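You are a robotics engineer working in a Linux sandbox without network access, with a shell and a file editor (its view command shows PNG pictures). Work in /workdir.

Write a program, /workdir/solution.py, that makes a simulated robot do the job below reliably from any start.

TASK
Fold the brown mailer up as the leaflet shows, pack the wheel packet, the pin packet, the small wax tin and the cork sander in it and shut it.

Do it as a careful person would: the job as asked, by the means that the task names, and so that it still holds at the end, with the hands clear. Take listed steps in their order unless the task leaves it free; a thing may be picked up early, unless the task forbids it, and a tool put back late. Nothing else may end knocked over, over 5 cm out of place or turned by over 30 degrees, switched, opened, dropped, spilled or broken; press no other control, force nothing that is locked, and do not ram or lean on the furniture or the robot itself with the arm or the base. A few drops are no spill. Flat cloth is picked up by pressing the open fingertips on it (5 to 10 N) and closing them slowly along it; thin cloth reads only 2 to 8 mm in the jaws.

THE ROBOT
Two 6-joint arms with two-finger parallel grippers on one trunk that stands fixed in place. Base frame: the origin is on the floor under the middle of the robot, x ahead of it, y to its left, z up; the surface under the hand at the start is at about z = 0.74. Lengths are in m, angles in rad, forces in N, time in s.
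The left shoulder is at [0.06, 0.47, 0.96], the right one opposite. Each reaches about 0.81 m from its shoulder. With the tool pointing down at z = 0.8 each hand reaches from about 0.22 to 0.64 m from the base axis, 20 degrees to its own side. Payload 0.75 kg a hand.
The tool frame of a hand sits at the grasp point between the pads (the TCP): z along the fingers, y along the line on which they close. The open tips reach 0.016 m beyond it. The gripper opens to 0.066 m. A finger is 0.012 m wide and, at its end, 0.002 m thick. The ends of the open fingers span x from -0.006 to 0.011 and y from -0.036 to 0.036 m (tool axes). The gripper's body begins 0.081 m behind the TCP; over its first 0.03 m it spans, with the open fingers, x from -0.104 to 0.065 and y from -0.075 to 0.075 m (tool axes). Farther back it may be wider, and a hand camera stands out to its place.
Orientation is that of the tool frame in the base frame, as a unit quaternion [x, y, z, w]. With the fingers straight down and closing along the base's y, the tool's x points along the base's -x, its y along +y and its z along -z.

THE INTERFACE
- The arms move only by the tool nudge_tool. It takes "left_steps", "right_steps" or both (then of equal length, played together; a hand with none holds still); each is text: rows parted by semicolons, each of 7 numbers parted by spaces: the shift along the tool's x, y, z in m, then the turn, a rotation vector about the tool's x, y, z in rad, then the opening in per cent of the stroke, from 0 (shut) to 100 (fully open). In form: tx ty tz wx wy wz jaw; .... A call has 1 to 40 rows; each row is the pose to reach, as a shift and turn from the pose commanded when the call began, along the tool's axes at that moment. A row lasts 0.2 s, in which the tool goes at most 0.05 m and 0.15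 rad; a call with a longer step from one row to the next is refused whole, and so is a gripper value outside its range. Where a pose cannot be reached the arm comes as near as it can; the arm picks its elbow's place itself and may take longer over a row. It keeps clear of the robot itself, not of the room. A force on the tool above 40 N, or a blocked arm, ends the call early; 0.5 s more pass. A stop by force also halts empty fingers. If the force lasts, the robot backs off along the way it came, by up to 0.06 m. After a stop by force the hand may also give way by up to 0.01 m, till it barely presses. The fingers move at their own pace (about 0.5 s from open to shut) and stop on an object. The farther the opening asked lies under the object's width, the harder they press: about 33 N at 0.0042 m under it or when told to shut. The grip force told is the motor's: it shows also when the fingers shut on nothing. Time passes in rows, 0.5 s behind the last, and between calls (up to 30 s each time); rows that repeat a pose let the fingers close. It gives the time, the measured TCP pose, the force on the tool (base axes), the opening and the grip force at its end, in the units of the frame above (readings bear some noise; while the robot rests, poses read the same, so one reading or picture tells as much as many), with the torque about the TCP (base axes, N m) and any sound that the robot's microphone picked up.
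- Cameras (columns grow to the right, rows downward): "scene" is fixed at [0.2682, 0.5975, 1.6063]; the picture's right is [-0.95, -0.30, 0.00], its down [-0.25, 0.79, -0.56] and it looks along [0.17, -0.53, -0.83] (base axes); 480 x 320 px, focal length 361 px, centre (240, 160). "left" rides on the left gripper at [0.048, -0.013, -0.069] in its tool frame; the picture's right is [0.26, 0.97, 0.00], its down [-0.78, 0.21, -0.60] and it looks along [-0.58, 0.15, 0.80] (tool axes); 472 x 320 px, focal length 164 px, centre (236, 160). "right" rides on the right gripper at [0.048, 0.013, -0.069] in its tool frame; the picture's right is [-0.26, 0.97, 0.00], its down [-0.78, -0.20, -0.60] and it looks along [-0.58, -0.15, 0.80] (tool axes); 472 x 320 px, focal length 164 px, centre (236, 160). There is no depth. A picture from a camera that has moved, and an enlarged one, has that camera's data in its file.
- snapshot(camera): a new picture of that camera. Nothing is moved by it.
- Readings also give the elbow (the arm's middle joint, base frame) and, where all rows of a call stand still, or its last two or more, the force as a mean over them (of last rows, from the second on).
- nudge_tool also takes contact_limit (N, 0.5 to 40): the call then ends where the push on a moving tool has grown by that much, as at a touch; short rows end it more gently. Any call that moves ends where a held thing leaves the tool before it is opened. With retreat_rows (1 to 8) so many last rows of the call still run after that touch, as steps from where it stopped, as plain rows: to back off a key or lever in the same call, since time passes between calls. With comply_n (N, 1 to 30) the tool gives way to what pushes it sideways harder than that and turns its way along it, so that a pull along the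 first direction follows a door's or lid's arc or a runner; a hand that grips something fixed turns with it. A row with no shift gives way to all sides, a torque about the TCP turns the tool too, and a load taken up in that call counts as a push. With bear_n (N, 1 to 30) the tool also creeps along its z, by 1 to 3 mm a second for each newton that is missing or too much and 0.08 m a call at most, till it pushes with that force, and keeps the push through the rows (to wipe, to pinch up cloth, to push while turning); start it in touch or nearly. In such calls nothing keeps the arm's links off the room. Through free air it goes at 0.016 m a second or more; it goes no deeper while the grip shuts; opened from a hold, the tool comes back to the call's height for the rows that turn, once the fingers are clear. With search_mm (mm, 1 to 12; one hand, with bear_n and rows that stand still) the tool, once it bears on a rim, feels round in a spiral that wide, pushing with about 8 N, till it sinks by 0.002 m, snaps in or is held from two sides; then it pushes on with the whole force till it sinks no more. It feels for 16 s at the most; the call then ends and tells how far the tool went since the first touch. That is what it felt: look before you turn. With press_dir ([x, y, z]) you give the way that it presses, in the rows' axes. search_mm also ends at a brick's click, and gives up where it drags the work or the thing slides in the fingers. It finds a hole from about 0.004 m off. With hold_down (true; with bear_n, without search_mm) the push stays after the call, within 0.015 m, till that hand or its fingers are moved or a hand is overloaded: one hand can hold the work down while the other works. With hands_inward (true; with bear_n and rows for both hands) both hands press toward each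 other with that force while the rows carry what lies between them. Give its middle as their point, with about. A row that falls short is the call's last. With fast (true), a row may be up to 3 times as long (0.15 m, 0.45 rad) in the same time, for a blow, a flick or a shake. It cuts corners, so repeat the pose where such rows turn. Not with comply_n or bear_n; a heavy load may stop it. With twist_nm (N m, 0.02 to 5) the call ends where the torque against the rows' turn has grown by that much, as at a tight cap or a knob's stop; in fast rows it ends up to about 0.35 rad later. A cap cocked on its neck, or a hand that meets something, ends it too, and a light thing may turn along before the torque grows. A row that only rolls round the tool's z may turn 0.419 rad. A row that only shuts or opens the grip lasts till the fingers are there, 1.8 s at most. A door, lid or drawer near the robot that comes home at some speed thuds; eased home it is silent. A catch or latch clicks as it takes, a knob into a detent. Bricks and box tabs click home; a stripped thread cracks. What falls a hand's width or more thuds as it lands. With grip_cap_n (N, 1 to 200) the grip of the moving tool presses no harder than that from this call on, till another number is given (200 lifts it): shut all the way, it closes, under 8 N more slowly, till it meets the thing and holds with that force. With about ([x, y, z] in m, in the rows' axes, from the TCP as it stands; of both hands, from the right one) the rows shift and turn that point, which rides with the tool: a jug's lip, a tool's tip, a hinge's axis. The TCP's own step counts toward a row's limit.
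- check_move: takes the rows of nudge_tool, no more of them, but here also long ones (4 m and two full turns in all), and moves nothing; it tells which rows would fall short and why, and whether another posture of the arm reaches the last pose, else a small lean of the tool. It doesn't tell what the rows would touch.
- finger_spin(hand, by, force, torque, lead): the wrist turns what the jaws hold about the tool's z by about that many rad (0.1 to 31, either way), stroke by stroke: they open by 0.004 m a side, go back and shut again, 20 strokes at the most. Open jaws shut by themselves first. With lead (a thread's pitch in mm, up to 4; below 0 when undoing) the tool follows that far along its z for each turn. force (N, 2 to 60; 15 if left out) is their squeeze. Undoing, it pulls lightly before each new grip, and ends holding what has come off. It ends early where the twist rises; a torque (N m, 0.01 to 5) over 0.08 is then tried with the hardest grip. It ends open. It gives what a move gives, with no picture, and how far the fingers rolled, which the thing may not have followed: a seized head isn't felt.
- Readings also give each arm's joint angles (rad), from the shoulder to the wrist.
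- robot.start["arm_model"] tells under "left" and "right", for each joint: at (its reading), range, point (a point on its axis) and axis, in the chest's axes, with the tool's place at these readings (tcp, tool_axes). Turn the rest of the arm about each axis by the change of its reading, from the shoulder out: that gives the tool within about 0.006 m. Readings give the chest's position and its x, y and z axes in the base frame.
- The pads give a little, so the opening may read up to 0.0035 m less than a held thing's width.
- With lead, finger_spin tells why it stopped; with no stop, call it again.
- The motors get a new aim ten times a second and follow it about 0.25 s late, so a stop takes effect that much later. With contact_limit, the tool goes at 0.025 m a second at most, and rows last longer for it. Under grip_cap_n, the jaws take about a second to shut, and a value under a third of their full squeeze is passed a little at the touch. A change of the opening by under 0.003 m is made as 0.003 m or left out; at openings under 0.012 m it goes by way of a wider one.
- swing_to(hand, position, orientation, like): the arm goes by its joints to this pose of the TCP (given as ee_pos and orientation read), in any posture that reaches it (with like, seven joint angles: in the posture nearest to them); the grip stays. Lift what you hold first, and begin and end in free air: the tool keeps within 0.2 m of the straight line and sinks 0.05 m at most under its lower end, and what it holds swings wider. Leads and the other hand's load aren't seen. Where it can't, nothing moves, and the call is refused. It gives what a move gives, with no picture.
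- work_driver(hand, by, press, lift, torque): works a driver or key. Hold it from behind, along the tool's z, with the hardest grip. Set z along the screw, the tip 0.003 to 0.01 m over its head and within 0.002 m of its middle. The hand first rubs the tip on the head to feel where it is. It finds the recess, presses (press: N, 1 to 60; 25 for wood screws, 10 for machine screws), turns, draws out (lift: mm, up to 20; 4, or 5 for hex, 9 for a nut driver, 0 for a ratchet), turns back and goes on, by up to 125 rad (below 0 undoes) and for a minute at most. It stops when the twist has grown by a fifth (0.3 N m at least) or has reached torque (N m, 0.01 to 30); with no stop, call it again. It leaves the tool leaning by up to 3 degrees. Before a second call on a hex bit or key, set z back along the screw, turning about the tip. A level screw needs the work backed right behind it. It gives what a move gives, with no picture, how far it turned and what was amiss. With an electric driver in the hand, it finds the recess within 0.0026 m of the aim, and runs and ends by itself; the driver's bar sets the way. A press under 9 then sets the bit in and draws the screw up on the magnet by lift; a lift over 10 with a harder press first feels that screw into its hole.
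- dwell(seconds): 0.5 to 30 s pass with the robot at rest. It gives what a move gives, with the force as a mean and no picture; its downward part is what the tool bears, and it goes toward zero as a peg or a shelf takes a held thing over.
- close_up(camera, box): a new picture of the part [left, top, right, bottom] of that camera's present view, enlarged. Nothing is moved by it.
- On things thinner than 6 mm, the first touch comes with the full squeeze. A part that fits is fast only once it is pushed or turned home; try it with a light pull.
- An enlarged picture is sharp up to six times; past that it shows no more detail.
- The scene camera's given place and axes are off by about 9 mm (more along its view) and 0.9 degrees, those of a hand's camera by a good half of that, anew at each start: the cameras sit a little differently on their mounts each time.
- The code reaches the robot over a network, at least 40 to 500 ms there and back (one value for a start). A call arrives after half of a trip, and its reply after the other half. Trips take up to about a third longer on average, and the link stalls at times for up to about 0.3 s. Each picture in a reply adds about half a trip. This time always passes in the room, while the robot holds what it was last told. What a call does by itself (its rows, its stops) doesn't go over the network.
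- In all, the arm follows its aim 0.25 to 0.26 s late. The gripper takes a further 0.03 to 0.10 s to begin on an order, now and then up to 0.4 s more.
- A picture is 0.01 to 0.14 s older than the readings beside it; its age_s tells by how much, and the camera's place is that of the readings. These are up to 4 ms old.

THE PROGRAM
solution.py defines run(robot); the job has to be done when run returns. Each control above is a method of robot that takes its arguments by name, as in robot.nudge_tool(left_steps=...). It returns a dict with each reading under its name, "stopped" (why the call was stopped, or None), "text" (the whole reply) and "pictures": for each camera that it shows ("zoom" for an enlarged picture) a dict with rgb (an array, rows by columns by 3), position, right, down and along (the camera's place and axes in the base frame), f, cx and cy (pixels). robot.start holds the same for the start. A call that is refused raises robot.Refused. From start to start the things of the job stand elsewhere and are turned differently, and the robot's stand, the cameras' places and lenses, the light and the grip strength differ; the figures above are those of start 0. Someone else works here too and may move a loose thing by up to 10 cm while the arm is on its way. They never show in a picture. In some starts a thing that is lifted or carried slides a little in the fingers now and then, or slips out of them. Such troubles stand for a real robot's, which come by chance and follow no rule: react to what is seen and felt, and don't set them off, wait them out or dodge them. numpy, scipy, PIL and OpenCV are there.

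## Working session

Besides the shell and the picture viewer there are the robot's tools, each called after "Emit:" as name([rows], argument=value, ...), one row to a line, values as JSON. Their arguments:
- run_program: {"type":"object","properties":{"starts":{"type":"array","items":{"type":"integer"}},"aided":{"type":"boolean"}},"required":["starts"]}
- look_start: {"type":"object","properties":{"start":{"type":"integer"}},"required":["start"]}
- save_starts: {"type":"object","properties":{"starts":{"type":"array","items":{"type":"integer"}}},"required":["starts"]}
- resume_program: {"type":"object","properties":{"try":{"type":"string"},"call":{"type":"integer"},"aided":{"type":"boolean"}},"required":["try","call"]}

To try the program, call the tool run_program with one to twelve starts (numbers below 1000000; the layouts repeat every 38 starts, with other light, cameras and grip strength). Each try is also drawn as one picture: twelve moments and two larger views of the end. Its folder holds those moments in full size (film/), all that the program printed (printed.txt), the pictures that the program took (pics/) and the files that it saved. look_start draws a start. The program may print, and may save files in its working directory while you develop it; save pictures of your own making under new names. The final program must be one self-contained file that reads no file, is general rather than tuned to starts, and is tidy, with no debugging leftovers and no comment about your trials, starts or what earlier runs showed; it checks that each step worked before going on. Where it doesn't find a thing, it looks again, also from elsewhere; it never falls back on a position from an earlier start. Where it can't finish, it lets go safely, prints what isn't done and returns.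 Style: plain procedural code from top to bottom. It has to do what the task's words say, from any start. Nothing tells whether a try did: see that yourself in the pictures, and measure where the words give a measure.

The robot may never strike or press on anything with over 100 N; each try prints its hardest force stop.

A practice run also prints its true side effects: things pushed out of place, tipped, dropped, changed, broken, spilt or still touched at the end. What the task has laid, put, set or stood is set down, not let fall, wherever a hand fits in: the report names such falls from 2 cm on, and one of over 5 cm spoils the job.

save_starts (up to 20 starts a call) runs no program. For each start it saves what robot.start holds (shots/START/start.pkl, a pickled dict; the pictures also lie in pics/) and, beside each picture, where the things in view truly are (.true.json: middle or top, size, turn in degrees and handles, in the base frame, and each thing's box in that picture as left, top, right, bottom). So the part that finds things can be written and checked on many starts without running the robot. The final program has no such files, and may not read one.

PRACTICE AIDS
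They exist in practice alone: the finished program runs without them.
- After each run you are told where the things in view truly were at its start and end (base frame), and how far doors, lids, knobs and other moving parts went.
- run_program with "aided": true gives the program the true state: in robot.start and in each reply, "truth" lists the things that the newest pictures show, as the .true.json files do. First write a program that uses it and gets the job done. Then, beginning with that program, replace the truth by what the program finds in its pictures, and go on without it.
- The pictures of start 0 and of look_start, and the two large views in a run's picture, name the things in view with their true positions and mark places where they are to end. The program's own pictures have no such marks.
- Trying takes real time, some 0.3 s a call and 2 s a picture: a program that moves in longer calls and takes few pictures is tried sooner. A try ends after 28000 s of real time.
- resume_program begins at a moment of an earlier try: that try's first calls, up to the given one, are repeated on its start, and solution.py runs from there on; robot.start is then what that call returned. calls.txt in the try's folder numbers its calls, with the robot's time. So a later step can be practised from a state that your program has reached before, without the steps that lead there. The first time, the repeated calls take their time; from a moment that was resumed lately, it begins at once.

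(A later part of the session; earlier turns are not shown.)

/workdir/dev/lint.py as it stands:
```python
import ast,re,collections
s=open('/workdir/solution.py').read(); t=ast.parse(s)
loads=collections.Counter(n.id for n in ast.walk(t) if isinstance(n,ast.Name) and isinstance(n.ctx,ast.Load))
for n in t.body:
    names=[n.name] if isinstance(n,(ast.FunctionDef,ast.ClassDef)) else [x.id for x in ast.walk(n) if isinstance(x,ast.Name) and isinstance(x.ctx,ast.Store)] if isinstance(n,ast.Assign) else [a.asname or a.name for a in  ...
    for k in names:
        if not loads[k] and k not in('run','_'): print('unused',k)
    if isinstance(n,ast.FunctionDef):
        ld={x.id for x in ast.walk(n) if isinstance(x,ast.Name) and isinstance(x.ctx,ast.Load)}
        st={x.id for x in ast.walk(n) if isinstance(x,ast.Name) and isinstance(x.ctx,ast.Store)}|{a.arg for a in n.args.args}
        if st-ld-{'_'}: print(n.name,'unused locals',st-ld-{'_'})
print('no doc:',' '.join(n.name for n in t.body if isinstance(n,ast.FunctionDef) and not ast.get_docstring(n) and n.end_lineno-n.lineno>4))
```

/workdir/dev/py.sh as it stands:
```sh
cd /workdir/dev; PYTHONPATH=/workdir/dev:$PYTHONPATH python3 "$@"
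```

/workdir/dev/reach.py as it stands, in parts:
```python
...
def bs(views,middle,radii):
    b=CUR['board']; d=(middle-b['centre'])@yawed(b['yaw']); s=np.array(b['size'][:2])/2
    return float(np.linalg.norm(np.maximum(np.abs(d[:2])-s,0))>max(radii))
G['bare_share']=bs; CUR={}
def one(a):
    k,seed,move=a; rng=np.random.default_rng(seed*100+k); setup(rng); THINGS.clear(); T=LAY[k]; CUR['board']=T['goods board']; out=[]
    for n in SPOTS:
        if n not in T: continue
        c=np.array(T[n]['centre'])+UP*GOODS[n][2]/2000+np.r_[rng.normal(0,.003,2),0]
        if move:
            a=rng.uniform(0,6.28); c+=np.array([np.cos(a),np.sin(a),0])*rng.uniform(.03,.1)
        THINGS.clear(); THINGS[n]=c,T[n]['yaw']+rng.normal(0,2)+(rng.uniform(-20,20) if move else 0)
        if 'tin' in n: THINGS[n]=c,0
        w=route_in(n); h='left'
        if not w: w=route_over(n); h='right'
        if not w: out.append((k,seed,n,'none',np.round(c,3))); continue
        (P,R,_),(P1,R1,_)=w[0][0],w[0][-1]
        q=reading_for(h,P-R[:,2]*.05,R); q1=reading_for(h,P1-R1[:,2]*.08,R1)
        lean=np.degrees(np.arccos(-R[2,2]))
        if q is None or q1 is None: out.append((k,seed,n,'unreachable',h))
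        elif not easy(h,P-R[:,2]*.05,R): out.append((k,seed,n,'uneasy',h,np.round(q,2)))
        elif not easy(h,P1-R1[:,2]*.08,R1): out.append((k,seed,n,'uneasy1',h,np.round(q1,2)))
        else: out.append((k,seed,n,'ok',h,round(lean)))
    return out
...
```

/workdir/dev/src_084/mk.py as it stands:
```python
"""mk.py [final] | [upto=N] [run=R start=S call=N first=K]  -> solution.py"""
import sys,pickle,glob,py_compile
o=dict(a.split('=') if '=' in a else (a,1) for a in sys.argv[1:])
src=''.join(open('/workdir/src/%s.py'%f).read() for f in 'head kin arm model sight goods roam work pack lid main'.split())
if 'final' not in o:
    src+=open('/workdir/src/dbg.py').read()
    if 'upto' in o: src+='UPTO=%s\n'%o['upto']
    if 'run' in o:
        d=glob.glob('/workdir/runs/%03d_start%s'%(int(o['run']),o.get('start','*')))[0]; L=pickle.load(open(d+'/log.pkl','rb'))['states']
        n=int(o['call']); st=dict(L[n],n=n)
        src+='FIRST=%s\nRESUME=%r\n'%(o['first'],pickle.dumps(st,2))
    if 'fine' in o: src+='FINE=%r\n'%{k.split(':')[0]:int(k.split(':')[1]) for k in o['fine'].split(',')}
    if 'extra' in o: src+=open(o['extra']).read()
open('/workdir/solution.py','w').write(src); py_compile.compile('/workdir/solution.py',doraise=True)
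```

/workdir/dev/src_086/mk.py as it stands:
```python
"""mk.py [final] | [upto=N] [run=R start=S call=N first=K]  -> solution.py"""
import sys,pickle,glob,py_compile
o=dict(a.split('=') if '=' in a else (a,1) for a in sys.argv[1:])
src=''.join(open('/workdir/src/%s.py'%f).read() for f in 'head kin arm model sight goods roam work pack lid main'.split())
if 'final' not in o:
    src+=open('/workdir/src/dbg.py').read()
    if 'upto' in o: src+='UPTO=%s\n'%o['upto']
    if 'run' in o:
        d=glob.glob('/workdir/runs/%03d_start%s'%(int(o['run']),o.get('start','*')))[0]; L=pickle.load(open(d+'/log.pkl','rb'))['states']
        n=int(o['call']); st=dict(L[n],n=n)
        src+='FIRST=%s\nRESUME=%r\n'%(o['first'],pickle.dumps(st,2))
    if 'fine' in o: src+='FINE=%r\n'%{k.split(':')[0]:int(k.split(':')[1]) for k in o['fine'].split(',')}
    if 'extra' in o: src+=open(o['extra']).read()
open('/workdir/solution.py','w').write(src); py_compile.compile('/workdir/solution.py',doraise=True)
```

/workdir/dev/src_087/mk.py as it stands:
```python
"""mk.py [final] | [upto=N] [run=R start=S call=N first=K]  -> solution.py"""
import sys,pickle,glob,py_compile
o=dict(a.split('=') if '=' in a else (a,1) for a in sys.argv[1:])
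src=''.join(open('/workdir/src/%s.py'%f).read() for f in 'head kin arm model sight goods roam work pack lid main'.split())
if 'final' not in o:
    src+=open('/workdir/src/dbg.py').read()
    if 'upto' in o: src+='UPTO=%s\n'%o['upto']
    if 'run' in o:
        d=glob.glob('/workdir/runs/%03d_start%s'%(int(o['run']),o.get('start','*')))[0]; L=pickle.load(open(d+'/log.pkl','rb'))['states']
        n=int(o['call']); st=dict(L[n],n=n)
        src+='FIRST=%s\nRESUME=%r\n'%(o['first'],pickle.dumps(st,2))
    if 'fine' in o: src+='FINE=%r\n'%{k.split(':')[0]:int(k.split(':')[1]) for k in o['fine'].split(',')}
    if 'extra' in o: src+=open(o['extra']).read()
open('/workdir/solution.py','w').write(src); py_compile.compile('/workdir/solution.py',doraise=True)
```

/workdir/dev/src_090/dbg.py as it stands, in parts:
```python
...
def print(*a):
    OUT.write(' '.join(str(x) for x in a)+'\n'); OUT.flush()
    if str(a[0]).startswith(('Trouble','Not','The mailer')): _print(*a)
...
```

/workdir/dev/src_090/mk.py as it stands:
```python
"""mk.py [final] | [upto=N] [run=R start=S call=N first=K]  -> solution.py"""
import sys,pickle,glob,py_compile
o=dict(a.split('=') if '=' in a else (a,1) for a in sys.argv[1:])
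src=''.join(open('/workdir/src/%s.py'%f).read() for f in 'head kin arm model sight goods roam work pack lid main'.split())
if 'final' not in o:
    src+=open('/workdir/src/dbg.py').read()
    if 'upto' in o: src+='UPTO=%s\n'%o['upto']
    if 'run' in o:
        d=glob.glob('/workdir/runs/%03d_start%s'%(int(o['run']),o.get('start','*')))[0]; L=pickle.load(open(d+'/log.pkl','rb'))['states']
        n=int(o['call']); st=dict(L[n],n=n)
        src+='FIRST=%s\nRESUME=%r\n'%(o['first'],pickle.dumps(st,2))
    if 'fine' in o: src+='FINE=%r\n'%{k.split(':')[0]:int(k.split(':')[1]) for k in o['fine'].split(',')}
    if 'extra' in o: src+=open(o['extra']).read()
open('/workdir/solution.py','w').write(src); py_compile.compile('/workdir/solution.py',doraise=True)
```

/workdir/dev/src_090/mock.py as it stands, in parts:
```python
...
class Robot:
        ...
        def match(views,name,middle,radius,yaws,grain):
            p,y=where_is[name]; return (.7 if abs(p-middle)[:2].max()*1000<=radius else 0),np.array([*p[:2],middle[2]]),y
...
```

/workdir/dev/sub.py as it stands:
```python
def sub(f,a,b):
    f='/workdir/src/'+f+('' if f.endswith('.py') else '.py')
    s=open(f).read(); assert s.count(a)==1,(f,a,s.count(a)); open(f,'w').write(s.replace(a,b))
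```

```bash
cd /workdir && grep -E "OVER|CAL|STEP pack|Trouble" runs/091_start1035/out.txt | cut -c1-330
```

```text
#60 CAL 0.400 0.284 -66.7 | box -3 0 -0 y-0 t0 [-0.8 -0.2  0.   3.  -0.3  3.3] [-0.1  0.2 -0.3 -0.2  0.5  0.1]
#703 STEP pack small wax tin
#725 OVER small wax tin (array([ 0.5, -0.2,  0.8]), 0) 1.00 0.99 1.00 0.83 1.00 1.00 1.00 0.98 1.00 0.84 1.00 1.00 1.00 0.99 1.00 0.83 1.00 1.00 1.00 1.00 1.00 0.86 1.00 1.00 ([0.34, 0.0, -0.94], [0.33, 0.12, 0.748], 40)
#797 STEP pack pin packet
#819 OVER pin packet (array([ 0.5, -0. ,  0.8]), np.float64(113.0)) 1.00 0.98 1.00 0.84 1.00 1.00 1.00 0.99 1.00 0.84 1.00 1.00 1.00 0.98 1.00 0.83 1.00 1.00 1.00 1.00 1.00 0.85 1.00 1.00 ([0.31, 0.13, -0.94], [0.33, 0.1, 0.748], 56)
#873 STEP pack wheel packet
#895 OVER wheel packet (array([ 0.5, -0.1,  0.8]), np.float64(101.5)) 1.00 0.99 1.00 0.83 1.00 1.00 1.00 0.99 1.00 0.84 1.00 1.00 1.00 0.99 1.00 0.83 1.00 1.00 1.00 1.00 1.00 0.85 1.00 1.00 ([-0.07, 0.34, -0.94], [0.33, 0.12, 0.748], 36)
#948 STEP pack cork sander
#970 OVER cork sander (array([ 0.6, -0.1,  0.8]), np.float64(95.5)) 1.00 0.98 1.00 0.83 1.00 1.00 1.00 0.98 1.00 0.84 1.00 1.00 1.00 0.98 1.00 0.83 1.00 1.00 1.00 1.00 1.00 0.86 1.00 1.00 ([-0.03, 0.34, -0.94], [0.33, 0.12, 0.748], 26)
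```

```bash
cd /workdir && python3 - <<'E'
s=open('dev/reach.py').read()
s=s.replace("    return float(np","    return (middle[0]>CUR['edge'])*float(np")
s=s.replace("CUR['board']=T['goods board'];","CUR['board']=T['goods board']; CUR['edge']=rng.choice([.3,.32,.34]);")
open('dev/reach.py','w').write(s)
E
dev/py.sh reach.py 8 | cut -c1-700
```

```text
0 Counter({'ok': 1216}) Counter({('right', 20): 736, ('right', 10): 338, ('left', 28): 105, ('right', 30): 21, ('left', 4): 16})
[]
1 Counter({'ok': 1209, 'none': 7}) Counter({('right', 20): 713, ('right', 10): 305, ('left', 28): 115, ('left', 4): 50, ('right', 30): 23, ('right', 40): 3})
[((7, 'wheel', 'none'), 2), ((26, 'wheel', 'none'), 2), ((7, 'pin p', 'none'), 1), ((31, 'wheel', 'none'), 1), ((33, 'pin p', 'none'), 1)]
   (7, 2, 'wheel packet', 'none', array([0.56, 0.03, 0.77])) 0.706
   (7, 3, 'pin packet', 'none', array([ 0.59, -0.04,  0.77])) 0.682
   (7, 7, 'wheel packet', 'none', array([ 0.57, -0.01,  0.77])) 0.682
   (26, 0, 'wheel packet', 'none', array([0.53, 0.06, 0.77])) 0.701
   (26, 7, 'wheel packet', 'none', array([0.58, 0.03, 0.77])) 0.724
   (31, 4, 'wheel packet', 'none', array([ 0.56, -0.01,  0.77])) 0.679
   (33, 0, 'pin packet', 'none', array([ 0.62, -0.14,  0.77])) 0.649
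```

```bash
cd /workdir && grep -l "felt nothing" runs/*/out.txt runs/*/printed.txt | tr '\n' ' '; echo; for r in 086_start1004 087_start1018 090_start1026; do python3 - $r <<'E'
import sys
L=[l.split() for l in open('runs/%s/calls.txt'%sys.argv[1]) if l[0].isdigit()]
run=0
for i in range(1,len(L)):
    d=float(L[i][1])-float(L[i-1][1])
    if L[i][3]=='nudge_tool' and d<1.25: run+=1
    else:
        if run>=11: print(sys.argv[1],'calls',i-run,i,run,'then',[x[3] for x in L[i:i+3]],L[i][1])
        run=0
E
done
```

```text
runs/051_start36/out.txt runs/066_start36/out.txt runs/084_start27/out.txt runs/027_start36/printed.txt runs/029_start36/printed.txt runs/066_start36/printed.txt runs/084_start27/printed.txt runs/086_start1004/printed.txt runs/087_start1018/printed.txt runs/090_start1026/printed.txt 
086_start1004 calls 434 446 12 then ['swing_to', 'nudge_tool', 'swing_to'] 891.0
086_start1004 calls 558 569 11 then ['nudge_tool', 'nudge_tool', 'dwell'] 1124.5
086_start1004 calls 628 640 12 then ['nudge_tool', 'nudge_tool', 'dwell'] 1269.8
086_start1004 calls 1044 1055 11 then ['nudge_tool', 'nudge_tool', 'dwell'] 1996.8
086_start1004 calls 1119 1130 11 then ['nudge_tool', 'nudge_tool', 'dwell'] 2159.9
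086_start1004 calls 1171 1182 11 then ['nudge_tool', 'nudge_tool', 'dwell'] 2258.5
087_start1018 calls 120 131 11 then ['nudge_tool', 'nudge_tool', 'nudge_tool'] 251.6
087_start1018 calls 196 210 14 then ['nudge_tool', 'nudge_tool', 'nudge_tool'] 392.0
087_start1018 calls 225 236 11 then ['nudge_tool', 'nudge_tool', 'nudge_tool'] 438.4
087_start1018 calls 461 472 11 then ['swing_to', 'nudge_tool', 'swing_to'] 880.8
087_start1018 calls 490 501 11 then ['nudge_tool', 'nudge_tool', 'dwell'] 939.9
090_start1026 calls 562 573 11 then ['swing_to', 'nudge_tool', 'swing_to'] 1262.8
```

```bash
cd /workdir && n=$(grep -n "felt nothing" runs/084_start27/out.txt | head -1 | cut -d: -f1); sed -n "$((n-6)),$((n+14))p" runs/084_start27/out.txt | sed -E 's/ +/ /g' | cut -c1-150; python3 - <<'E'
import glob,re,numpy as np
# where the right hand's landing ends: z at the first press row, by kind
A={}
for f in glob.glob('/workdir/runs/08[0-9]*/out.txt')+glob.glob('/workdir/runs/09*/out.txt'):
    prev=0
    for l in open(f):
        m=re.match(r' +#(\d+) (\S*hold_down>press>follow) r \[\s*([-\d.]+)\s+([-\d.]+)\s+([-\d.]+)\s*\] F(\S+)',l)
        if m:
            u,v,z=map(float,m.group(3,4,5)); A.setdefault('flat' if abs(u)>150 else 'wall%+d'%np.sign(u)+('b' if v<-24 else ''),[]).append(z)
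for k,v in A.items(): print(k,len(v),np.percentile(v,[0,5,25,50,75,95,100]).round(1))
E
```

```text
 #451 carry>follow l [-18.1 111.6 34.4] F1,-7,1 g8.6 | box 2 20 1 y-92 t0 
 #452 carry>follow l [-49.8 152.1 35.2] F-7,1,-2 g8.6 | box -1 78 1 y-70 t0 
 #453 grip l [-91.3 -17.1 35.4] F-1,-3,-2 g36.5 | box -5 3 -0 y0 t0 topL=90 
 #454 away>go>follow l [-85.5 -20.2 106.4] F0,0,-2 g36.5 | box -5 3 -0 y0 t0 
#460 LOOK ok (842, 4) 0.390 0.237 -284.7 | box -2 4 -0 y-0 t0 
#460 STEP fold_ears 1
Trouble: the right hand felt nothing where the mailer should be
 #479 draw_back>grip r [-80. -15.6 60.2] F0,0,0 g62.1 | box -3 5 -0 y-1 t0 
 #480 draw_back>away>go>follow r [-116.8 -15.3 116.8] F7,-1,-2 g62.1 | box -9 5 -0 y-1 t0 
#487 LOOK BAD (828, 1) 0.388 0.231 -285.4 | box -2 4 -0 y-1 t0 
#490 LOOK ok (1185, 4) 0.387 0.231 -285.3 | box -2 4 -0 y-1 t0 
 #499 hold_down>press>follow r [-84.4 -14.9 60.5] F-1,1,15 g50.0 | box -4 3 4 y-1 t2 topL=92 
 #500 hold_down>press>bear>follow r [-83. -15.1 60.8] F0,0,16 g50.0 | box -4 3 1 y-1 t0 
 #501 hold_down>look>gaze>travel l [ 56.9 -91.6 238.4] F0,10,-2 g65.9 | box -4 3 1 y-1 t0 topL=94 innerL=86 
#506 LOOK ok (801, 3) 0.387 0.230 -285.6 | box -3 4 -0 y-0 t0 earFR=-28 earBR=-24 topL=90(95)
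 #508 approach>go>follow l [167.2 127.6 57.7] F0,0,1 g0.0 | box -3 4 -0 y-0 t0 
 #509 approach>go>follow l [141. 104.2 34.6] F0,3,3 g0.0 | box -3 4 -0 y-0 t0 
 #510 approach>go>follow l [116.8 85.5 16.8] F0,4,3 g0.0 | box -3 4 -0 y-0 t0 earBR=-14 
 #511 follow l [57.5 34.6 14.6] F1,6,1 g0.0 | box -3 4 -0 y-0 t0 earBR=154 
 #512 follow l [107.9 21.2 18.3] F1,-5,-4 g0.0 | box -3 4 -0 y-0 t0 earBR=82 
 #513 away>go>follow l [154.2 20.9 70.5] F0,1,-4 g0.0 | box -3 4 -0 y-0 t0 
flat 81 [3.5 4.1 4.8 5.9 6.3 6.5 7. ]
wall-1 96 [58.8 59.3 60.1 61.1 61.9 64.  64.4]
wall+1 29 [59.  59.5 60.4 61.2 62.6 63.9 64.2]
wall+1b 29 [59.7 60.6 61.7 62.3 63.  63.6 64.1]
```

```bash
cd /workdir && cat > /tmp/s.py <<'E'
from sub import sub
sub('arm','np.arange(0.0045, -0.012, -0.0015)','np.arange(0.0045, -0.017, -0.0015)')
E
dev/py.sh /tmp/s.py && python3 src/mk.py final && python3 dev/lint.py; md5sum solution.py; cp solution.py dev/final_092.py; rm -rf dev/src_092; cp -r src dev/src_092; diff dev/final_090.py solution.py; cat dev/ends.py | head -30
```

```text
no doc: 
ccc4fc63bd1ee7e05c777f04b7bba06a  solution.py
296c296
<     for z in np.arange(0.0045, -0.012, -0.0015):
---
>     for z in np.arange(0.0045, -0.017, -0.0015):
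1422c1422
<     if not all(easy(h, *point) for point in points):
---
>     if not all(easy(h, *point) for point in [(P0 - R0[:, 2] * 0.05, R0), *points, (P1 - R1[:, 2] * 0.08, R1)]):
1450c1450
<     tilts, closings, leans, askews = (10, 20, 0, 30), (90, -90, 0, 180), (90, -90), (0, 180, 30, 210, -30, 150)
---
>     tilts, closings, leans, askews = (10, 20, 0, 30, 40), (90, -90, 0, 180), (90, -90), (0, 180, 30, 210, -30, 150)
"""ends.py RUN [from to]: per start, the last straight-down look into the packed box and the last picture of the shut box -> /tmp/v.png"""
import sys,glob,json,re,numpy as np
from PIL import Image,ImageDraw
ds=sorted(glob.glob('/workdir/runs/%03d_start*'%int(sys.argv[1])))
if len(sys.argv)>2: ds=ds[int(sys.argv[2]):int(sys.argv[3])]
def crop(f,X,half):
    j=json.load(open(f[:-3]+'json')); d=np.array(X)-j['position']; z=d@j['along']
    x,y=j['cx']+j['f']*(d@j['right'])/z,j['cy']+j['f']*(d@j['down'])/z; r=j['f']*half/z
    return Image.open(f).convert('RGB').crop((int(x-r),int(y-r),int(x+r),int(y+r))).resize((210,210),Image.LANCZOS)
S=Image.new('RGB',(210*6,210*((len(ds)+2)//3)))
for i,d in enumerate(ds):
    n=lambda f:int(re.search(r'(\d+)_\w+\.png',f)[1])
    P=sorted(glob.glob(d+'/pics/*_left.png'),key=n); last_r=max(map(n,glob.glob(d+'/pics/*_right.png')))
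    def aimed(f):
        j=json.load(open(f[:-3]+'json')); return np.linalg.norm(np.array(j['position'])-[.40,.36,.75])<.265 and j['position'][2]>.92
    c=[f for f in P if n(f)>last_r and aimed(f)]
    c=[f for f in c if n(f)<n(c[0])+14]
    a=crop(c[0],[.39,.34,.76],.12); b=crop(P[-2],[.40,.23,.78],.14)
    for k,im in enumerate((a,b)):
        ImageDraw.Draw(im).text((3,3),d.split('start')[1],fill='yellow'); S.paste(im,((i%3*2+k)*210,i//3*210))
S.save('/tmp/v.png')
```

Emit:
run_program(starts=[1036,1037,1038,1039,1040,1041,1042,1043,1044,1045,1046,1047])

```text
start 1036: the program ran to its end; ended at 2410 s after 1221 calls; force stops 0; side effects: none; picture: runs/092_start1036/film.png
truly, at the start (base frame, m): brown mailer middle [0.294, 0.187, 0.741], turned -110.0 degrees; wheel packet middle [0.377, -0.09, 0.765], turned 78.0 degrees; brown mailer inside top [0.298, 0.186, 0.743], turned -110.0 degrees; pin packet middle [0.448, -0.1, 0.765], turned 91.0 degrees; small wax tin middle [0.367, -0.183, 0.765], turned -6.0 degrees; cork sander middle [0.438, -0.191, 0.765], turned 72.0 degrees; brown mailer back wall middle [0.374, 0.157, 0.741], turned to -0.0 degrees (shut 90.0, open 0.0); goods board middle [0.405, -0.141, 0.748], turned -6.0 degrees; brown mailer right back ear middle [0.333, 0.05, 0.741], turned to 0.0 degrees (shut 90.0, open 0.0); brown mailer right outer wall middle [0.252, 0.072, 0.741], turned to -0.0 degrees (shut 90.0, open 0.0); brown mailer right wall top middle [0.24, 0.042, 0.741], turned to 0.0 degrees (shut 90.0, open 0.0); brown mailer lid middle [0.453, 0.128, 0.741], turned to -0.0 degrees (shut 90.0, open 0.0); brown mailer front wall middle [0.214, 0.217, 0.741], turned to 0.0 degrees (shut 90.0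, open 0.0); brown mailer right lid wing middle [0.418, 0.031, 0.741], turned to 0.0 degrees (shut 90.0, open 0.0); brown mailer right inner wall middle [0.229, 0.012, 0.741], turned to 0.0 degrees (shut 90.0, open 0.0); brown mailer left back ear middle [0.413, 0.265, 0.741], turned to 0.0 degrees (shut 90.0, open 0.0)
truly, at the end (base frame, m): goods board middle [0.405, -0.141, 0.748], turned -6.0 degrees; brown mailer left wall top middle [0.403, 0.317, 0.799], turned to 92.7 degrees (shut 90.0, open 0.0); brown mailer left outer wall middle [0.403, 0.32, 0.771], turned to 89.5 degrees (shut 90.0, open 0.0); brown mailer left lid wing middle [0.404, 0.309, 0.776], turned to 89.9 degrees (shut 90.0, open 0.0); brown mailer lid middle [0.411, 0.227, 0.797], turned to 91.5 degrees (shut 90.0, open 0.0); brown mailer front wall middle [0.353, 0.223, 0.77], turned to 89.3 degrees (shut 90.0, open 0.0); brown mailer back wall middle [0.466, 0.231, 0.771], turned to 90.9 degrees (shut 90.0, open 0.0)
truly, parts that move: brown mailer back wall turns from 90 (shut) to 0 (open) degrees: -0 at the start, -0.1 to 154.1 on the way, 90.9 at the end; brown mailer right back ear turns from 90 (shut) to 0 (open) degrees: 0 at the start, -23.1 to 156.9 on the way, 89.5 at the end; brown mailer right outer wall turns from 90 (shut) to 0 (open) degrees: -0 at the start, -2.7 to 90.4 on the way, 89.5 at the end; brown mailer right wall top turns from 90 (shut) to 0 (open) degrees: 0 at the start, -0.4 to 98.4 on the way, 94.2 at the end; brown mailer lid turns from 90 (shut) to 0 (open) degrees: -0 at the start, -10 to 91.5 on the way, 91.5 at the end; brown mailer front wall turns from 90 (shut) to 0 (open) degrees: 0 at the start, 0 to 156.4 on the way, 89.3 at the end; brown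 mailer right lid wing turns from 90 (shut) to 0 (open) degrees: 0 at the start, 0 to 155.2 on the way, 89.7 at the end; brown mailer right inner wall turns from 90 (shut) to 0 (open) degrees: 0 at the start, 0 to 109.8 on the way, 85 at the end
The mailer is folded, packed and shut.

start 1037: the program ran to its end; ended at 2085 s after 1186 calls; force stops 0; side effects: none; picture: runs/092_start1037/film.png
truly, at the start (base frame, m): brown mailer middle [0.307, 0.224, 0.741], turned -97.0 degrees; wheel packet middle [0.338, -0.133, 0.765], turned 163.0 degrees; brown mailer inside top [0.311, 0.224, 0.743], turned -97.0 degrees; pin packet middle [0.354, -0.063, 0.765], turned 176.0 degrees; small wax tin middle [0.43, -0.151, 0.765], turned 79.0 degrees; cork sander middle [0.444, -0.08, 0.765], turned 157.0 degrees; brown mailer right outer wall middle [0.293, 0.103, 0.741], turned to -0.0 degrees (shut 90.0, open 0.0); brown mailer right back ear middle [0.378, 0.101, 0.741], turned to 0.0 degrees (shut 90.0, open 0.0); brown mailer right wall top middle [0.29, 0.071, 0.741], turned to 0.0 degrees (shut 90.0, open 0.0); brown mailer back wall middle [0.393, 0.215, 0.741], turned to -0.0 degrees (shut 90.0, open 0.0); goods board middle [0.392, -0.109, 0.748], turned 79.0 degrees; brown mailer right inner wall middle [0.286, 0.039, 0.741], turned to 0.0 degrees (shut 90.0, open 0.0); brown mailer right front ear middle [0.211, 0.12, 0.741], turned to -0.0 degrees (shut 90.0, open 0.0); brown mailer right lid wing middle [0.465, 0.102, 0.741], turned to 0.0 degrees (shut 90.0, open 0.0); brown mailer front wall middle [0.223, 0.234, 0.741], turned to 0.0 degrees (shut 90.0, open 0.0); brown mailer lid middle [0.476, 0.205, 0.741], turned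 to -0.0 degrees (shut 90.0, open 0.0)
truly, at the end (base frame, m): goods board middle [0.392, -0.109, 0.748], turned 79.0 degrees; brown mailer left wall top middle [0.415, 0.307, 0.799], turned to 92.2 degrees (shut 90.0, open 0.0); brown mailer left outer wall middle [0.415, 0.31, 0.771], turned to 89.5 degrees (shut 90.0, open 0.0); brown mailer left lid wing middle [0.417, 0.298, 0.776], turned to 90.8 degrees (shut 90.0, open 0.0); brown mailer lid middle [0.426, 0.217, 0.797], turned to 91.5 degrees (shut 90.0, open 0.0); brown mailer front wall middle [0.369, 0.211, 0.77], turned to 89.4 degrees (shut 90.0, open 0.0); brown mailer back wall middle [0.481, 0.223, 0.771], turned to 90.9 degrees (shut 90.0, open 0.0)
truly, parts that move: brown mailer right outer wall turns from 90 (shut) to 0 (open) degrees: -0 at the start, -2.9 to 90.4 on the way, 89.6 at the end; brown mailer right back ear turns from 90 (shut) to 0 (open) degrees: 0 at the start, -22.6 to 157.7 on the way, 89.5 at the end; brown mailer right wall top turns from 90 (shut) to 0 (open) degrees: 0 at the start, -0.5 to 99.2 on the way, 94.4 at the end; brown mailer back wall turns from 90 (shut) to 0 (open) degrees: -0 at the start, -0 to 154.1 on the way, 90.9 at the end; brown mailer right inner wall turns from 90 (shut) to 0 (open) degrees: 0 at the start, 0 to 111.2 on the way, 84.9 at the end; brown mailer right front ear turns from 90 (shut) to 0 (open) degrees: -0 at the start, -54.8 to 122.6 on the way, 89.5 at the end; brown mailer right lid wing turns from 90 (shut) to 0 (open) degrees: 0 at the start, 0 to 152.6 on the way, 89.9 at the end; brown mailer front wall turns from 90 (shut) to 0 (open) degrees: 0 at the start, -0.6 to 155.4 on the way, 89.4 at the end
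The mailer is folded, packed and shut.

start 1038: the program ran to its end; ended at 2104 s after 1181 calls; force stops 0; side effects: none; picture: runs/092_start1038/film.png
truly, at the start (base frame, m): brown mailer middle [0.334, 0.33, 0.741], turned -108.0 degrees; wheel packet middle [0.386, -0.112, 0.765], turned -132.0 degrees; brown mailer inside top [0.338, 0.329, 0.743], turned -108.0 degrees; pin packet middle [0.329, -0.067, 0.765], turned -119.0 degrees; small wax tin middle [0.442, -0.036, 0.765], turned 144.0 degrees; cork sander middle [0.384, 0.007, 0.765], turned -138.0 degrees; brown mailer back wall middle [0.415, 0.304, 0.741], turned to -0.0 degrees (shut 90.0, open 0.0); brown mailer left outer wall middle [0.372, 0.447, 0.741], turned to -0.0 degrees (shut 90.0, open 0.0); brown mailer left back ear middle [0.449, 0.413, 0.741], turned to 0.0 degrees (shut 90.0, open 0.0); brown mailer left wall top middle [0.382, 0.478, 0.741], turned to 0.0 degrees (shut 90.0, open 0.0); brown mailer front wall middle [0.253, 0.357, 0.741], turned to 0.0 degrees (shut 90.0, open 0.0); brown mailer left front ear middle [0.289, 0.466, 0.741], turned to -0.0 degrees (shut 90.0, open 0.0); brown mailer lid middle [0.495, 0.278, 0.741], turned to -0.0 degrees (shut 90.0, open 0.0); brown mailer left inner wall middle [0.392, 0.508, 0.741], turned to 0.0 degrees (shut 90.0, open 0.0); brown mailer left lid wing middle [0.528, 0.376, 0.741], turned to 0.0 degrees (shut 90.0, open 0.0); brown mailer right back ear middle [0.378, 0.195, 0.741], turned to 0.0 degrees (shut 90.0, open 0.0)
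truly, at the end (base frame, m): brown mailer left wall top middle [0.404, 0.314, 0.799], turned to 92.0 degrees (shut 90.0, open 0.0); brown mailer left outer wall middle [0.403, 0.317, 0.771], turned to 89.5 degrees (shut 90.0, open 0.0); brown mailer left lid wing middle [0.405, 0.306, 0.776], turned to 90.1 degrees (shut 90.0, open 0.0); goods board middle [0.387, -0.053, 0.748], turned 144.0 degrees; brown mailer lid middle [0.413, 0.224, 0.797], turned to 91.4 degrees (shut 90.0, open 0.0); brown mailer front wall middle [0.356, 0.218, 0.77], turned to 89.4 degrees (shut 90.0, open 0.0); brown mailer back wall middle [0.469, 0.23, 0.771], turned to 91.0 degrees (shut 90.0, open 0.0)
truly, parts that move: brown mailer back wall turns from 90 (shut) to 0 (open) degrees: -0 at the start, -0.1 to 153.7 on the way, 91 at the end; brown mailer left outer wall turns from 90 (shut) to 0 (open) degrees: -0 at the start, -0 to 90.4 on the way, 89.5 at the end; brown mailer left back ear turns from 90 (shut) to 0 (open) degrees: 0 at the start, -55.1 to 147.9 on the way, 89.5 at the end; brown mailer left wall top turns from 90 (shut) to 0 (open) degrees: 0 at the start, 0 to 98.9 on the way, 92 at the end; brown mailer front wall turns from 90 (shut) to 0 (open) degrees: 0 at the start, -0.2 to 155.2 on the way, 89.4 at the end; brown mailer left front ear turns from 90 (shut) to 0 (open) degrees: -0 at the start, -55.4 to 149.9 on the way, 89.5 at the end; brown mailer lid turns from 90 (shut) to 0 (open) degrees: -0 at the start, -10.8 to 91.5 on the way, 91.4 at the end; brown mailer left inner wall turns from 90 (shut) to 0 (open) degrees: 0 at the start, 0 to 112.4 on the way, 87.3 at the end
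The mailer is folded, packed and shut.

start 1039: the program ran to its end; ended at 2477 s after 1199 calls; force stops 0; side effects: none; picture: runs/092_start1039/film.png
truly, at the start (base frame, m): brown mailer middle [0.311, 0.157, 0.741], turned -60.0 degrees; wheel packet middle [0.323, -0.129, 0.765], turned 101.0 degrees; brown mailer inside top [0.315, 0.159, 0.743], turned -60.0 degrees; pin packet middle [0.392, -0.11, 0.765], turned 114.0 degrees; small wax tin middle [0.35, -0.219, 0.765], turned 17.0 degrees; cork sander middle [0.419, -0.198, 0.765], turned 95.0 degrees; brown mailer right outer wall middle [0.373, 0.051, 0.741], turned to -0.0 degrees (shut 90.0, open 0.0); goods board middle [0.369, -0.165, 0.748], turned 17.0 degrees; brown mailer back wall middle [0.385, 0.2, 0.741], turned to -0.0 degrees (shut 90.0, open 0.0); brown mailer front wall middle [0.237, 0.114, 0.741], turned to 0.0 degrees (shut 90.0, open 0.0); brown mailer right back ear middle [0.442, 0.099, 0.741], turned to 0.0 degrees (shut 90.0, open 0.0); brown mailer right wall top middle [0.389, 0.023, 0.741], turned to 0.0 degrees (shut 90.0, open 0.0); brown mailer right front ear middle [0.296, 0.015, 0.741], turned to -0.0 degrees (shut 90.0, open 0.0); brown mailer right inner wall middle [0.405, -0.005, 0.741], turned to 0.0 degrees (shut 90.0, open 0.0); brown mailer left outer wall middle [0.25, 0.263, 0.741], turned to -0.0 degrees (shut 90.0, open 0.0); brown mailer lid middle [0.458, 0.242, 0.741], turned to -0.0 degrees (shut 90.0, open 0.0)
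truly, at the end (base frame, m): goods board middle [0.369, -0.165, 0.748], turned 17.0 degrees; brown mailer left wall top middle [0.404, 0.311, 0.799], turned to 92.1 degrees (shut 90.0, open 0.0); brown mailer left outer wall middle [0.404, 0.314, 0.771], turned to 89.5 degrees (shut 90.0, open 0.0); brown mailer left inner wall middle [0.404, 0.307, 0.771], turned to 87.2 degrees (shut 90.0, open 0.0); brown mailer lid middle [0.41, 0.221, 0.797], turned to 91.4 degrees (shut 90.0, open 0.0); brown mailer front wall middle [0.353, 0.217, 0.77], turned to 89.3 degrees (shut 90.0, open 0.0); brown mailer tuck flap middle [0.356, 0.217, 0.769], turned to 88.2 degrees (shut 90.0, open 0.0); brown mailer back wall middle [0.466, 0.224, 0.771], turned to 91.1 degrees (shut 90.0, open 0.0)
truly, parts that move: brown mailer right outer wall turns from 90 (shut) to 0 (open) degrees: -0 at the start, -3.4 to 90.4 on the way, 89.5 at the end; brown mailer back wall turns from 90 (shut) to 0 (open) degrees: -0 at the start, -0.3 to 154.2 on the way, 91.1 at the end; brown mailer front wall turns from 90 (shut) to 0 (open) degrees: 0 at the start, -0.1 to 155.9 on the way, 89.3 at the end; brown mailer right back ear turns from 90 (shut) to 0 (open) degrees: 0 at the start, -24.1 to 154.1 on the way, 89.5 at the end; brown mailer right wall top turns from 90 (shut) to 0 (open) degrees: 0 at the start, -0.5 to 99.3 on the way, 91 at the end; brown mailer right front ear turns from 90 (shut) to 0 (open) degrees: -0 at the start, -56.6 to 114.1 on the way, 89.5 at the end; brown mailer right inner wall turns from 90 (shut) to 0 (open) degrees: 0 at the start, -0.1 to 110.1 on the way, 88.3 at the end; brown mailer left outer wall turns from 90 (shut) to 0 (open) degrees: -0 at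 the start, -0.2 to 90.4 on the way, 89.5 at the end
The mailer is folded, packed and shut.

start 1040: the program ran to its end; ended at 2446 s after 1199 calls; force stops 1, the hardest at 43 N; side effects: none; picture: runs/092_start1040/film.png
truly, at the start (base frame, m): brown mailer middle [0.351, 0.219, 0.741], turned -63.0 degrees; wheel packet middle [0.473, -0.106, 0.765], turned -6.0 degrees; brown mailer inside top [0.354, 0.22, 0.743], turned -63.0 degrees; pin packet middle [0.471, -0.178, 0.765], turned 7.0 degrees; small wax tin middle [0.379, -0.106, 0.765], turned -90.0 degrees; cork sander middle [0.379, -0.178, 0.765], turned -12.0 degrees; goods board middle [0.425, -0.14, 0.748], turned -90.0 degrees; brown mailer back wall middle [0.427, 0.257, 0.741], turned to -0.0 degrees (shut 90.0, open 0.0); brown mailer right back ear middle [0.478, 0.154, 0.741], turned to 0.0 degrees (shut 90.0, open 0.0); brown mailer lid middle [0.502, 0.295, 0.741], turned to -0.0 degrees (shut 90.0, open 0.0); brown mailer right outer wall middle [0.406, 0.109, 0.741], turned to -0.0 degrees (shut 90.0, open 0.0); brown mailer left back ear middle [0.374, 0.359, 0.741], turned to 0.0 degrees (shut 90.0, open 0.0); brown mailer right lid wing middle [0.55, 0.204, 0.741], turned to 0.0 degrees (shut 90.0, open 0.0); brown mailer front wall middle [0.275, 0.18, 0.741], turned to 0.0 degrees (shut 90.0, open 0.0); brown mailer right wall top middle [0.421, 0.08, 0.741], turned to 0.0 degrees (shut 90.0, open 0.0); brown mailer left outer wall middle [0.295, 0.328, 0.741], turned to -0.0 degrees (shut 90.0, open 0.0)
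truly, at the end (base frame, m): goods board middle [0.425, -0.14, 0.748], turned -90.0 degrees; brown mailer left wall top middle [0.397, 0.318, 0.799], turned to 92.9 degrees (shut 90.0, open 0.0); brown mailer left outer wall middle [0.397, 0.322, 0.771], turned to 89.5 degrees (shut 90.0, open 0.0); brown mailer left inner wall middle [0.397, 0.315, 0.771], turned to 86.4 degrees (shut 90.0, open 0.0); brown mailer left lid wing middle [0.398, 0.31, 0.776], turned to 91.2 degrees (shut 90.0, open 0.0); brown mailer lid middle [0.407, 0.229, 0.797], turned to 91.4 degrees (shut 90.0, open 0.0); brown mailer front wall middle [0.35, 0.223, 0.77], turned to 89.3 degrees (shut 90.0, open 0.0); brown mailer back wall middle [0.462, 0.235, 0.771], turned to 91.0 degrees (shut 90.0, open 0.0)
truly, parts that move: brown mailer back wall turns from 90 (shut) to 0 (open) degrees: -0 at the start, -0.2 to 154.2 on the way, 91 at the end; brown mailer right back ear turns from 90 (shut) to 0 (open) degrees: 0 at the start, -23.5 to 155.6 on the way, 89.5 at the end; brown mailer lid turns from 90 (shut) to 0 (open) degrees: -0 at the start, -11.5 to 91.5 on the way, 91.4 at the end; brown mailer right outer wall turns from 90 (shut) to 0 (open) degrees: -0 at the start, -3.5 to 90.4 on the way, 89.6 at the end; brown mailer left back ear turns from 90 (shut) to 0 (open) degrees: 0 at the start, -54.9 to 146.5 on the way, 89.5 at the end; brown mailer right lid wing turns from 90 (shut) to 0 (open) degrees: 0 at the start, 0 to 153.1 on the way, 90.3 at the end; brown mailer front wall turns from 90 (shut) to 0 (open) degrees: 0 at the start, -0.4 to 156.6 on the way, 89.3 at the end; brown mailer right wall top turns from 90 (shut) to 0 (open) degrees: 0 at the start, -0.6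 to 99.3 on the way, 94.7 at the end
Trouble: stopped in row 3 (left hand): the force on the tool passed its limit at 43 N (the readings are from after the stop); the commanded pose is now the measured one
The mailer is folded, packed and shut.

start 1041: the program ran to its end; ended at 2387 s after 1226 calls; force stops 0; side effects: none; picture: runs/092_start1041/film.png
truly, at the start (base frame, m): brown mailer middle [0.373, 0.309, 0.741], turned -96.0 degrees; wheel packet middle [0.47, -0.017, 0.765], turned -2.0 degrees; brown mailer inside top [0.377, 0.309, 0.743], turned -96.0 degrees; pin packet middle [0.473, -0.089, 0.765], turned 11.0 degrees; small wax tin middle [0.376, -0.024, 0.765], turned -86.0 degrees; cork sander middle [0.382, -0.095, 0.765], turned -8.0 degrees; brown mailer front wall middle [0.289, 0.318, 0.741], turned to 0.0 degrees (shut 90.0, open 0.0); goods board middle [0.425, -0.054, 0.748], turned -86.0 degrees; brown mailer back wall middle [0.459, 0.3, 0.741], turned to -0.0 degrees (shut 90.0, open 0.0); brown mailer right outer wall middle [0.36, 0.187, 0.741], turned to -0.0 degrees (shut 90.0, open 0.0); brown mailer right front ear middle [0.277, 0.204, 0.741], turned to -0.0 degrees (shut 90.0, open 0.0); brown mailer left outer wall middle [0.387, 0.431, 0.741], turned to -0.0 degrees (shut 90.0, open 0.0); brown mailer left front ear middle [0.302, 0.432, 0.741], turned to -0.0 degrees (shut 90.0, open 0.0); brown mailer right wall top middle [0.357, 0.155, 0.741], turned to 0.0 degrees (shut 90.0, open 0.0); brown mailer right back ear middle [0.445, 0.186, 0.741], turned to 0.0 degrees (shut 90.0, open 0.0); brown mailer left wall top middle [0.39, 0.463, 0.741], turned to 0.0 degrees (shut 90.0, open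 0.0)
truly, at the end (base frame, m): brown mailer left wall top middle [0.411, 0.323, 0.799], turned to 92.4 degrees (shut 90.0, open 0.0); brown mailer left outer wall middle [0.411, 0.327, 0.771], turned to 89.5 degrees (shut 90.0, open 0.0); brown mailer left inner wall middle [0.411, 0.32, 0.771], turned to 86.9 degrees (shut 90.0, open 0.0); goods board middle [0.425, -0.054, 0.748], turned -86.0 degrees; brown mailer lid middle [0.417, 0.233, 0.797], turned to 91.5 degrees (shut 90.0, open 0.0); brown mailer front wall middle [0.359, 0.23, 0.77], turned to 89.3 degrees (shut 90.0, open 0.0); brown mailer back wall middle [0.472, 0.236, 0.771], turned to 90.9 degrees (shut 90.0, open 0.0)
truly, parts that move: brown mailer front wall turns from 90 (shut) to 0 (open) degrees: 0 at the start, -0.2 to 155.4 on the way, 89.3 at the end; brown mailer back wall turns from 90 (shut) to 0 (open) degrees: -0 at the start, -0 to 154.4 on the way, 90.9 at the end; brown mailer right outer wall turns from 90 (shut) to 0 (open) degrees: -0 at the start, -2.7 to 90.4 on the way, 89.5 at the end; brown mailer right front ear turns from 90 (shut) to 0 (open) degrees: -0 at the start, -54.7 to 123.8 on the way, 89.5 at the end; brown mailer left outer wall turns from 90 (shut) to 0 (open) degrees: -0 at the start, -0 to 90.4 on the way, 89.5 at the end; brown mailer left front ear turns from 90 (shut) to 0 (open) degrees: -0 at the start, -55.5 to 148.3 on the way, 89.5 at the end; brown mailer right wall top turns from 90 (shut) to 0 (open) degrees: 0 at the start, -0.5 to 98.3 on the way, 88.1 at the end; brown mailer right back ear turns from 90 (shut) to 0 (open) degrees: 0 at the start, -24 to 152.2 on the way, 89.5 at the end
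The mailer is folded, packed and shut.

start 1042: the program ran to its end; ended at 2451 s after 1142 calls; force stops 0; side effects: none; picture: runs/092_start1042/film.png
truly, at the start (base frame, m): brown mailer middle [0.341, 0.218, 0.741], turned -107.0 degrees; wheel packet middle [0.399, -0.135, 0.765], turned 178.0 degrees; brown mailer inside top [0.345, 0.217, 0.743], turned -107.0 degrees; pin packet middle [0.396, -0.063, 0.765], turned -169.0 degrees; small wax tin middle [0.493, -0.129, 0.765], turned 94.0 degrees; cork sander middle [0.488, -0.057, 0.765], turned 172.0 degrees; goods board middle [0.445, -0.098, 0.748], turned 94.0 degrees; brown mailer right outer wall middle [0.306, 0.1, 0.741], turned to -0.0 degrees (shut 90.0, open 0.0); brown mailer right inner wall middle [0.288, 0.039, 0.741], turned to 0.0 degrees (shut 90.0, open 0.0); brown mailer right wall top middle [0.297, 0.069, 0.741], turned to 0.0 degrees (shut 90.0, open 0.0); brown mailer right back ear middle [0.389, 0.084, 0.741], turned to 0.0 degrees (shut 90.0, open 0.0); brown mailer right front ear middle [0.228, 0.132, 0.741], turned to -0.0 degrees (shut 90.0, open 0.0); brown mailer back wall middle [0.423, 0.193, 0.741], turned to -0.0 degrees (shut 90.0, open 0.0); brown mailer front wall middle [0.26, 0.242, 0.741], turned to 0.0 degrees (shut 90.0, open 0.0); brown mailer right lid wing middle [0.475, 0.07, 0.741], turned to 0.0 degrees (shut 90.0, open 0.0); brown mailer lid middle [0.504, 0.169, 0.741], turned to -0.0 degrees (shut 90.0, open 0.0)
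truly, at the end (base frame, m): brown mailer left wall top middle [0.411, 0.316, 0.799], turned to 92.6 degrees (shut 90.0, open 0.0); goods board middle [0.445, -0.098, 0.748], turned 94.0 degrees; brown mailer left outer wall middle [0.41, 0.32, 0.771], turned to 89.5 degrees (shut 90.0, open 0.0); brown mailer left lid wing middle [0.412, 0.308, 0.776], turned to 91.2 degrees (shut 90.0, open 0.0); brown mailer lid middle [0.421, 0.227, 0.797], turned to 91.5 degrees (shut 90.0, open 0.0); brown mailer front wall middle [0.363, 0.221, 0.77], turned to 89.3 degrees (shut 90.0, open 0.0); brown mailer back wall middle [0.476, 0.233, 0.771], turned to 91.0 degrees (shut 90.0, open 0.0)
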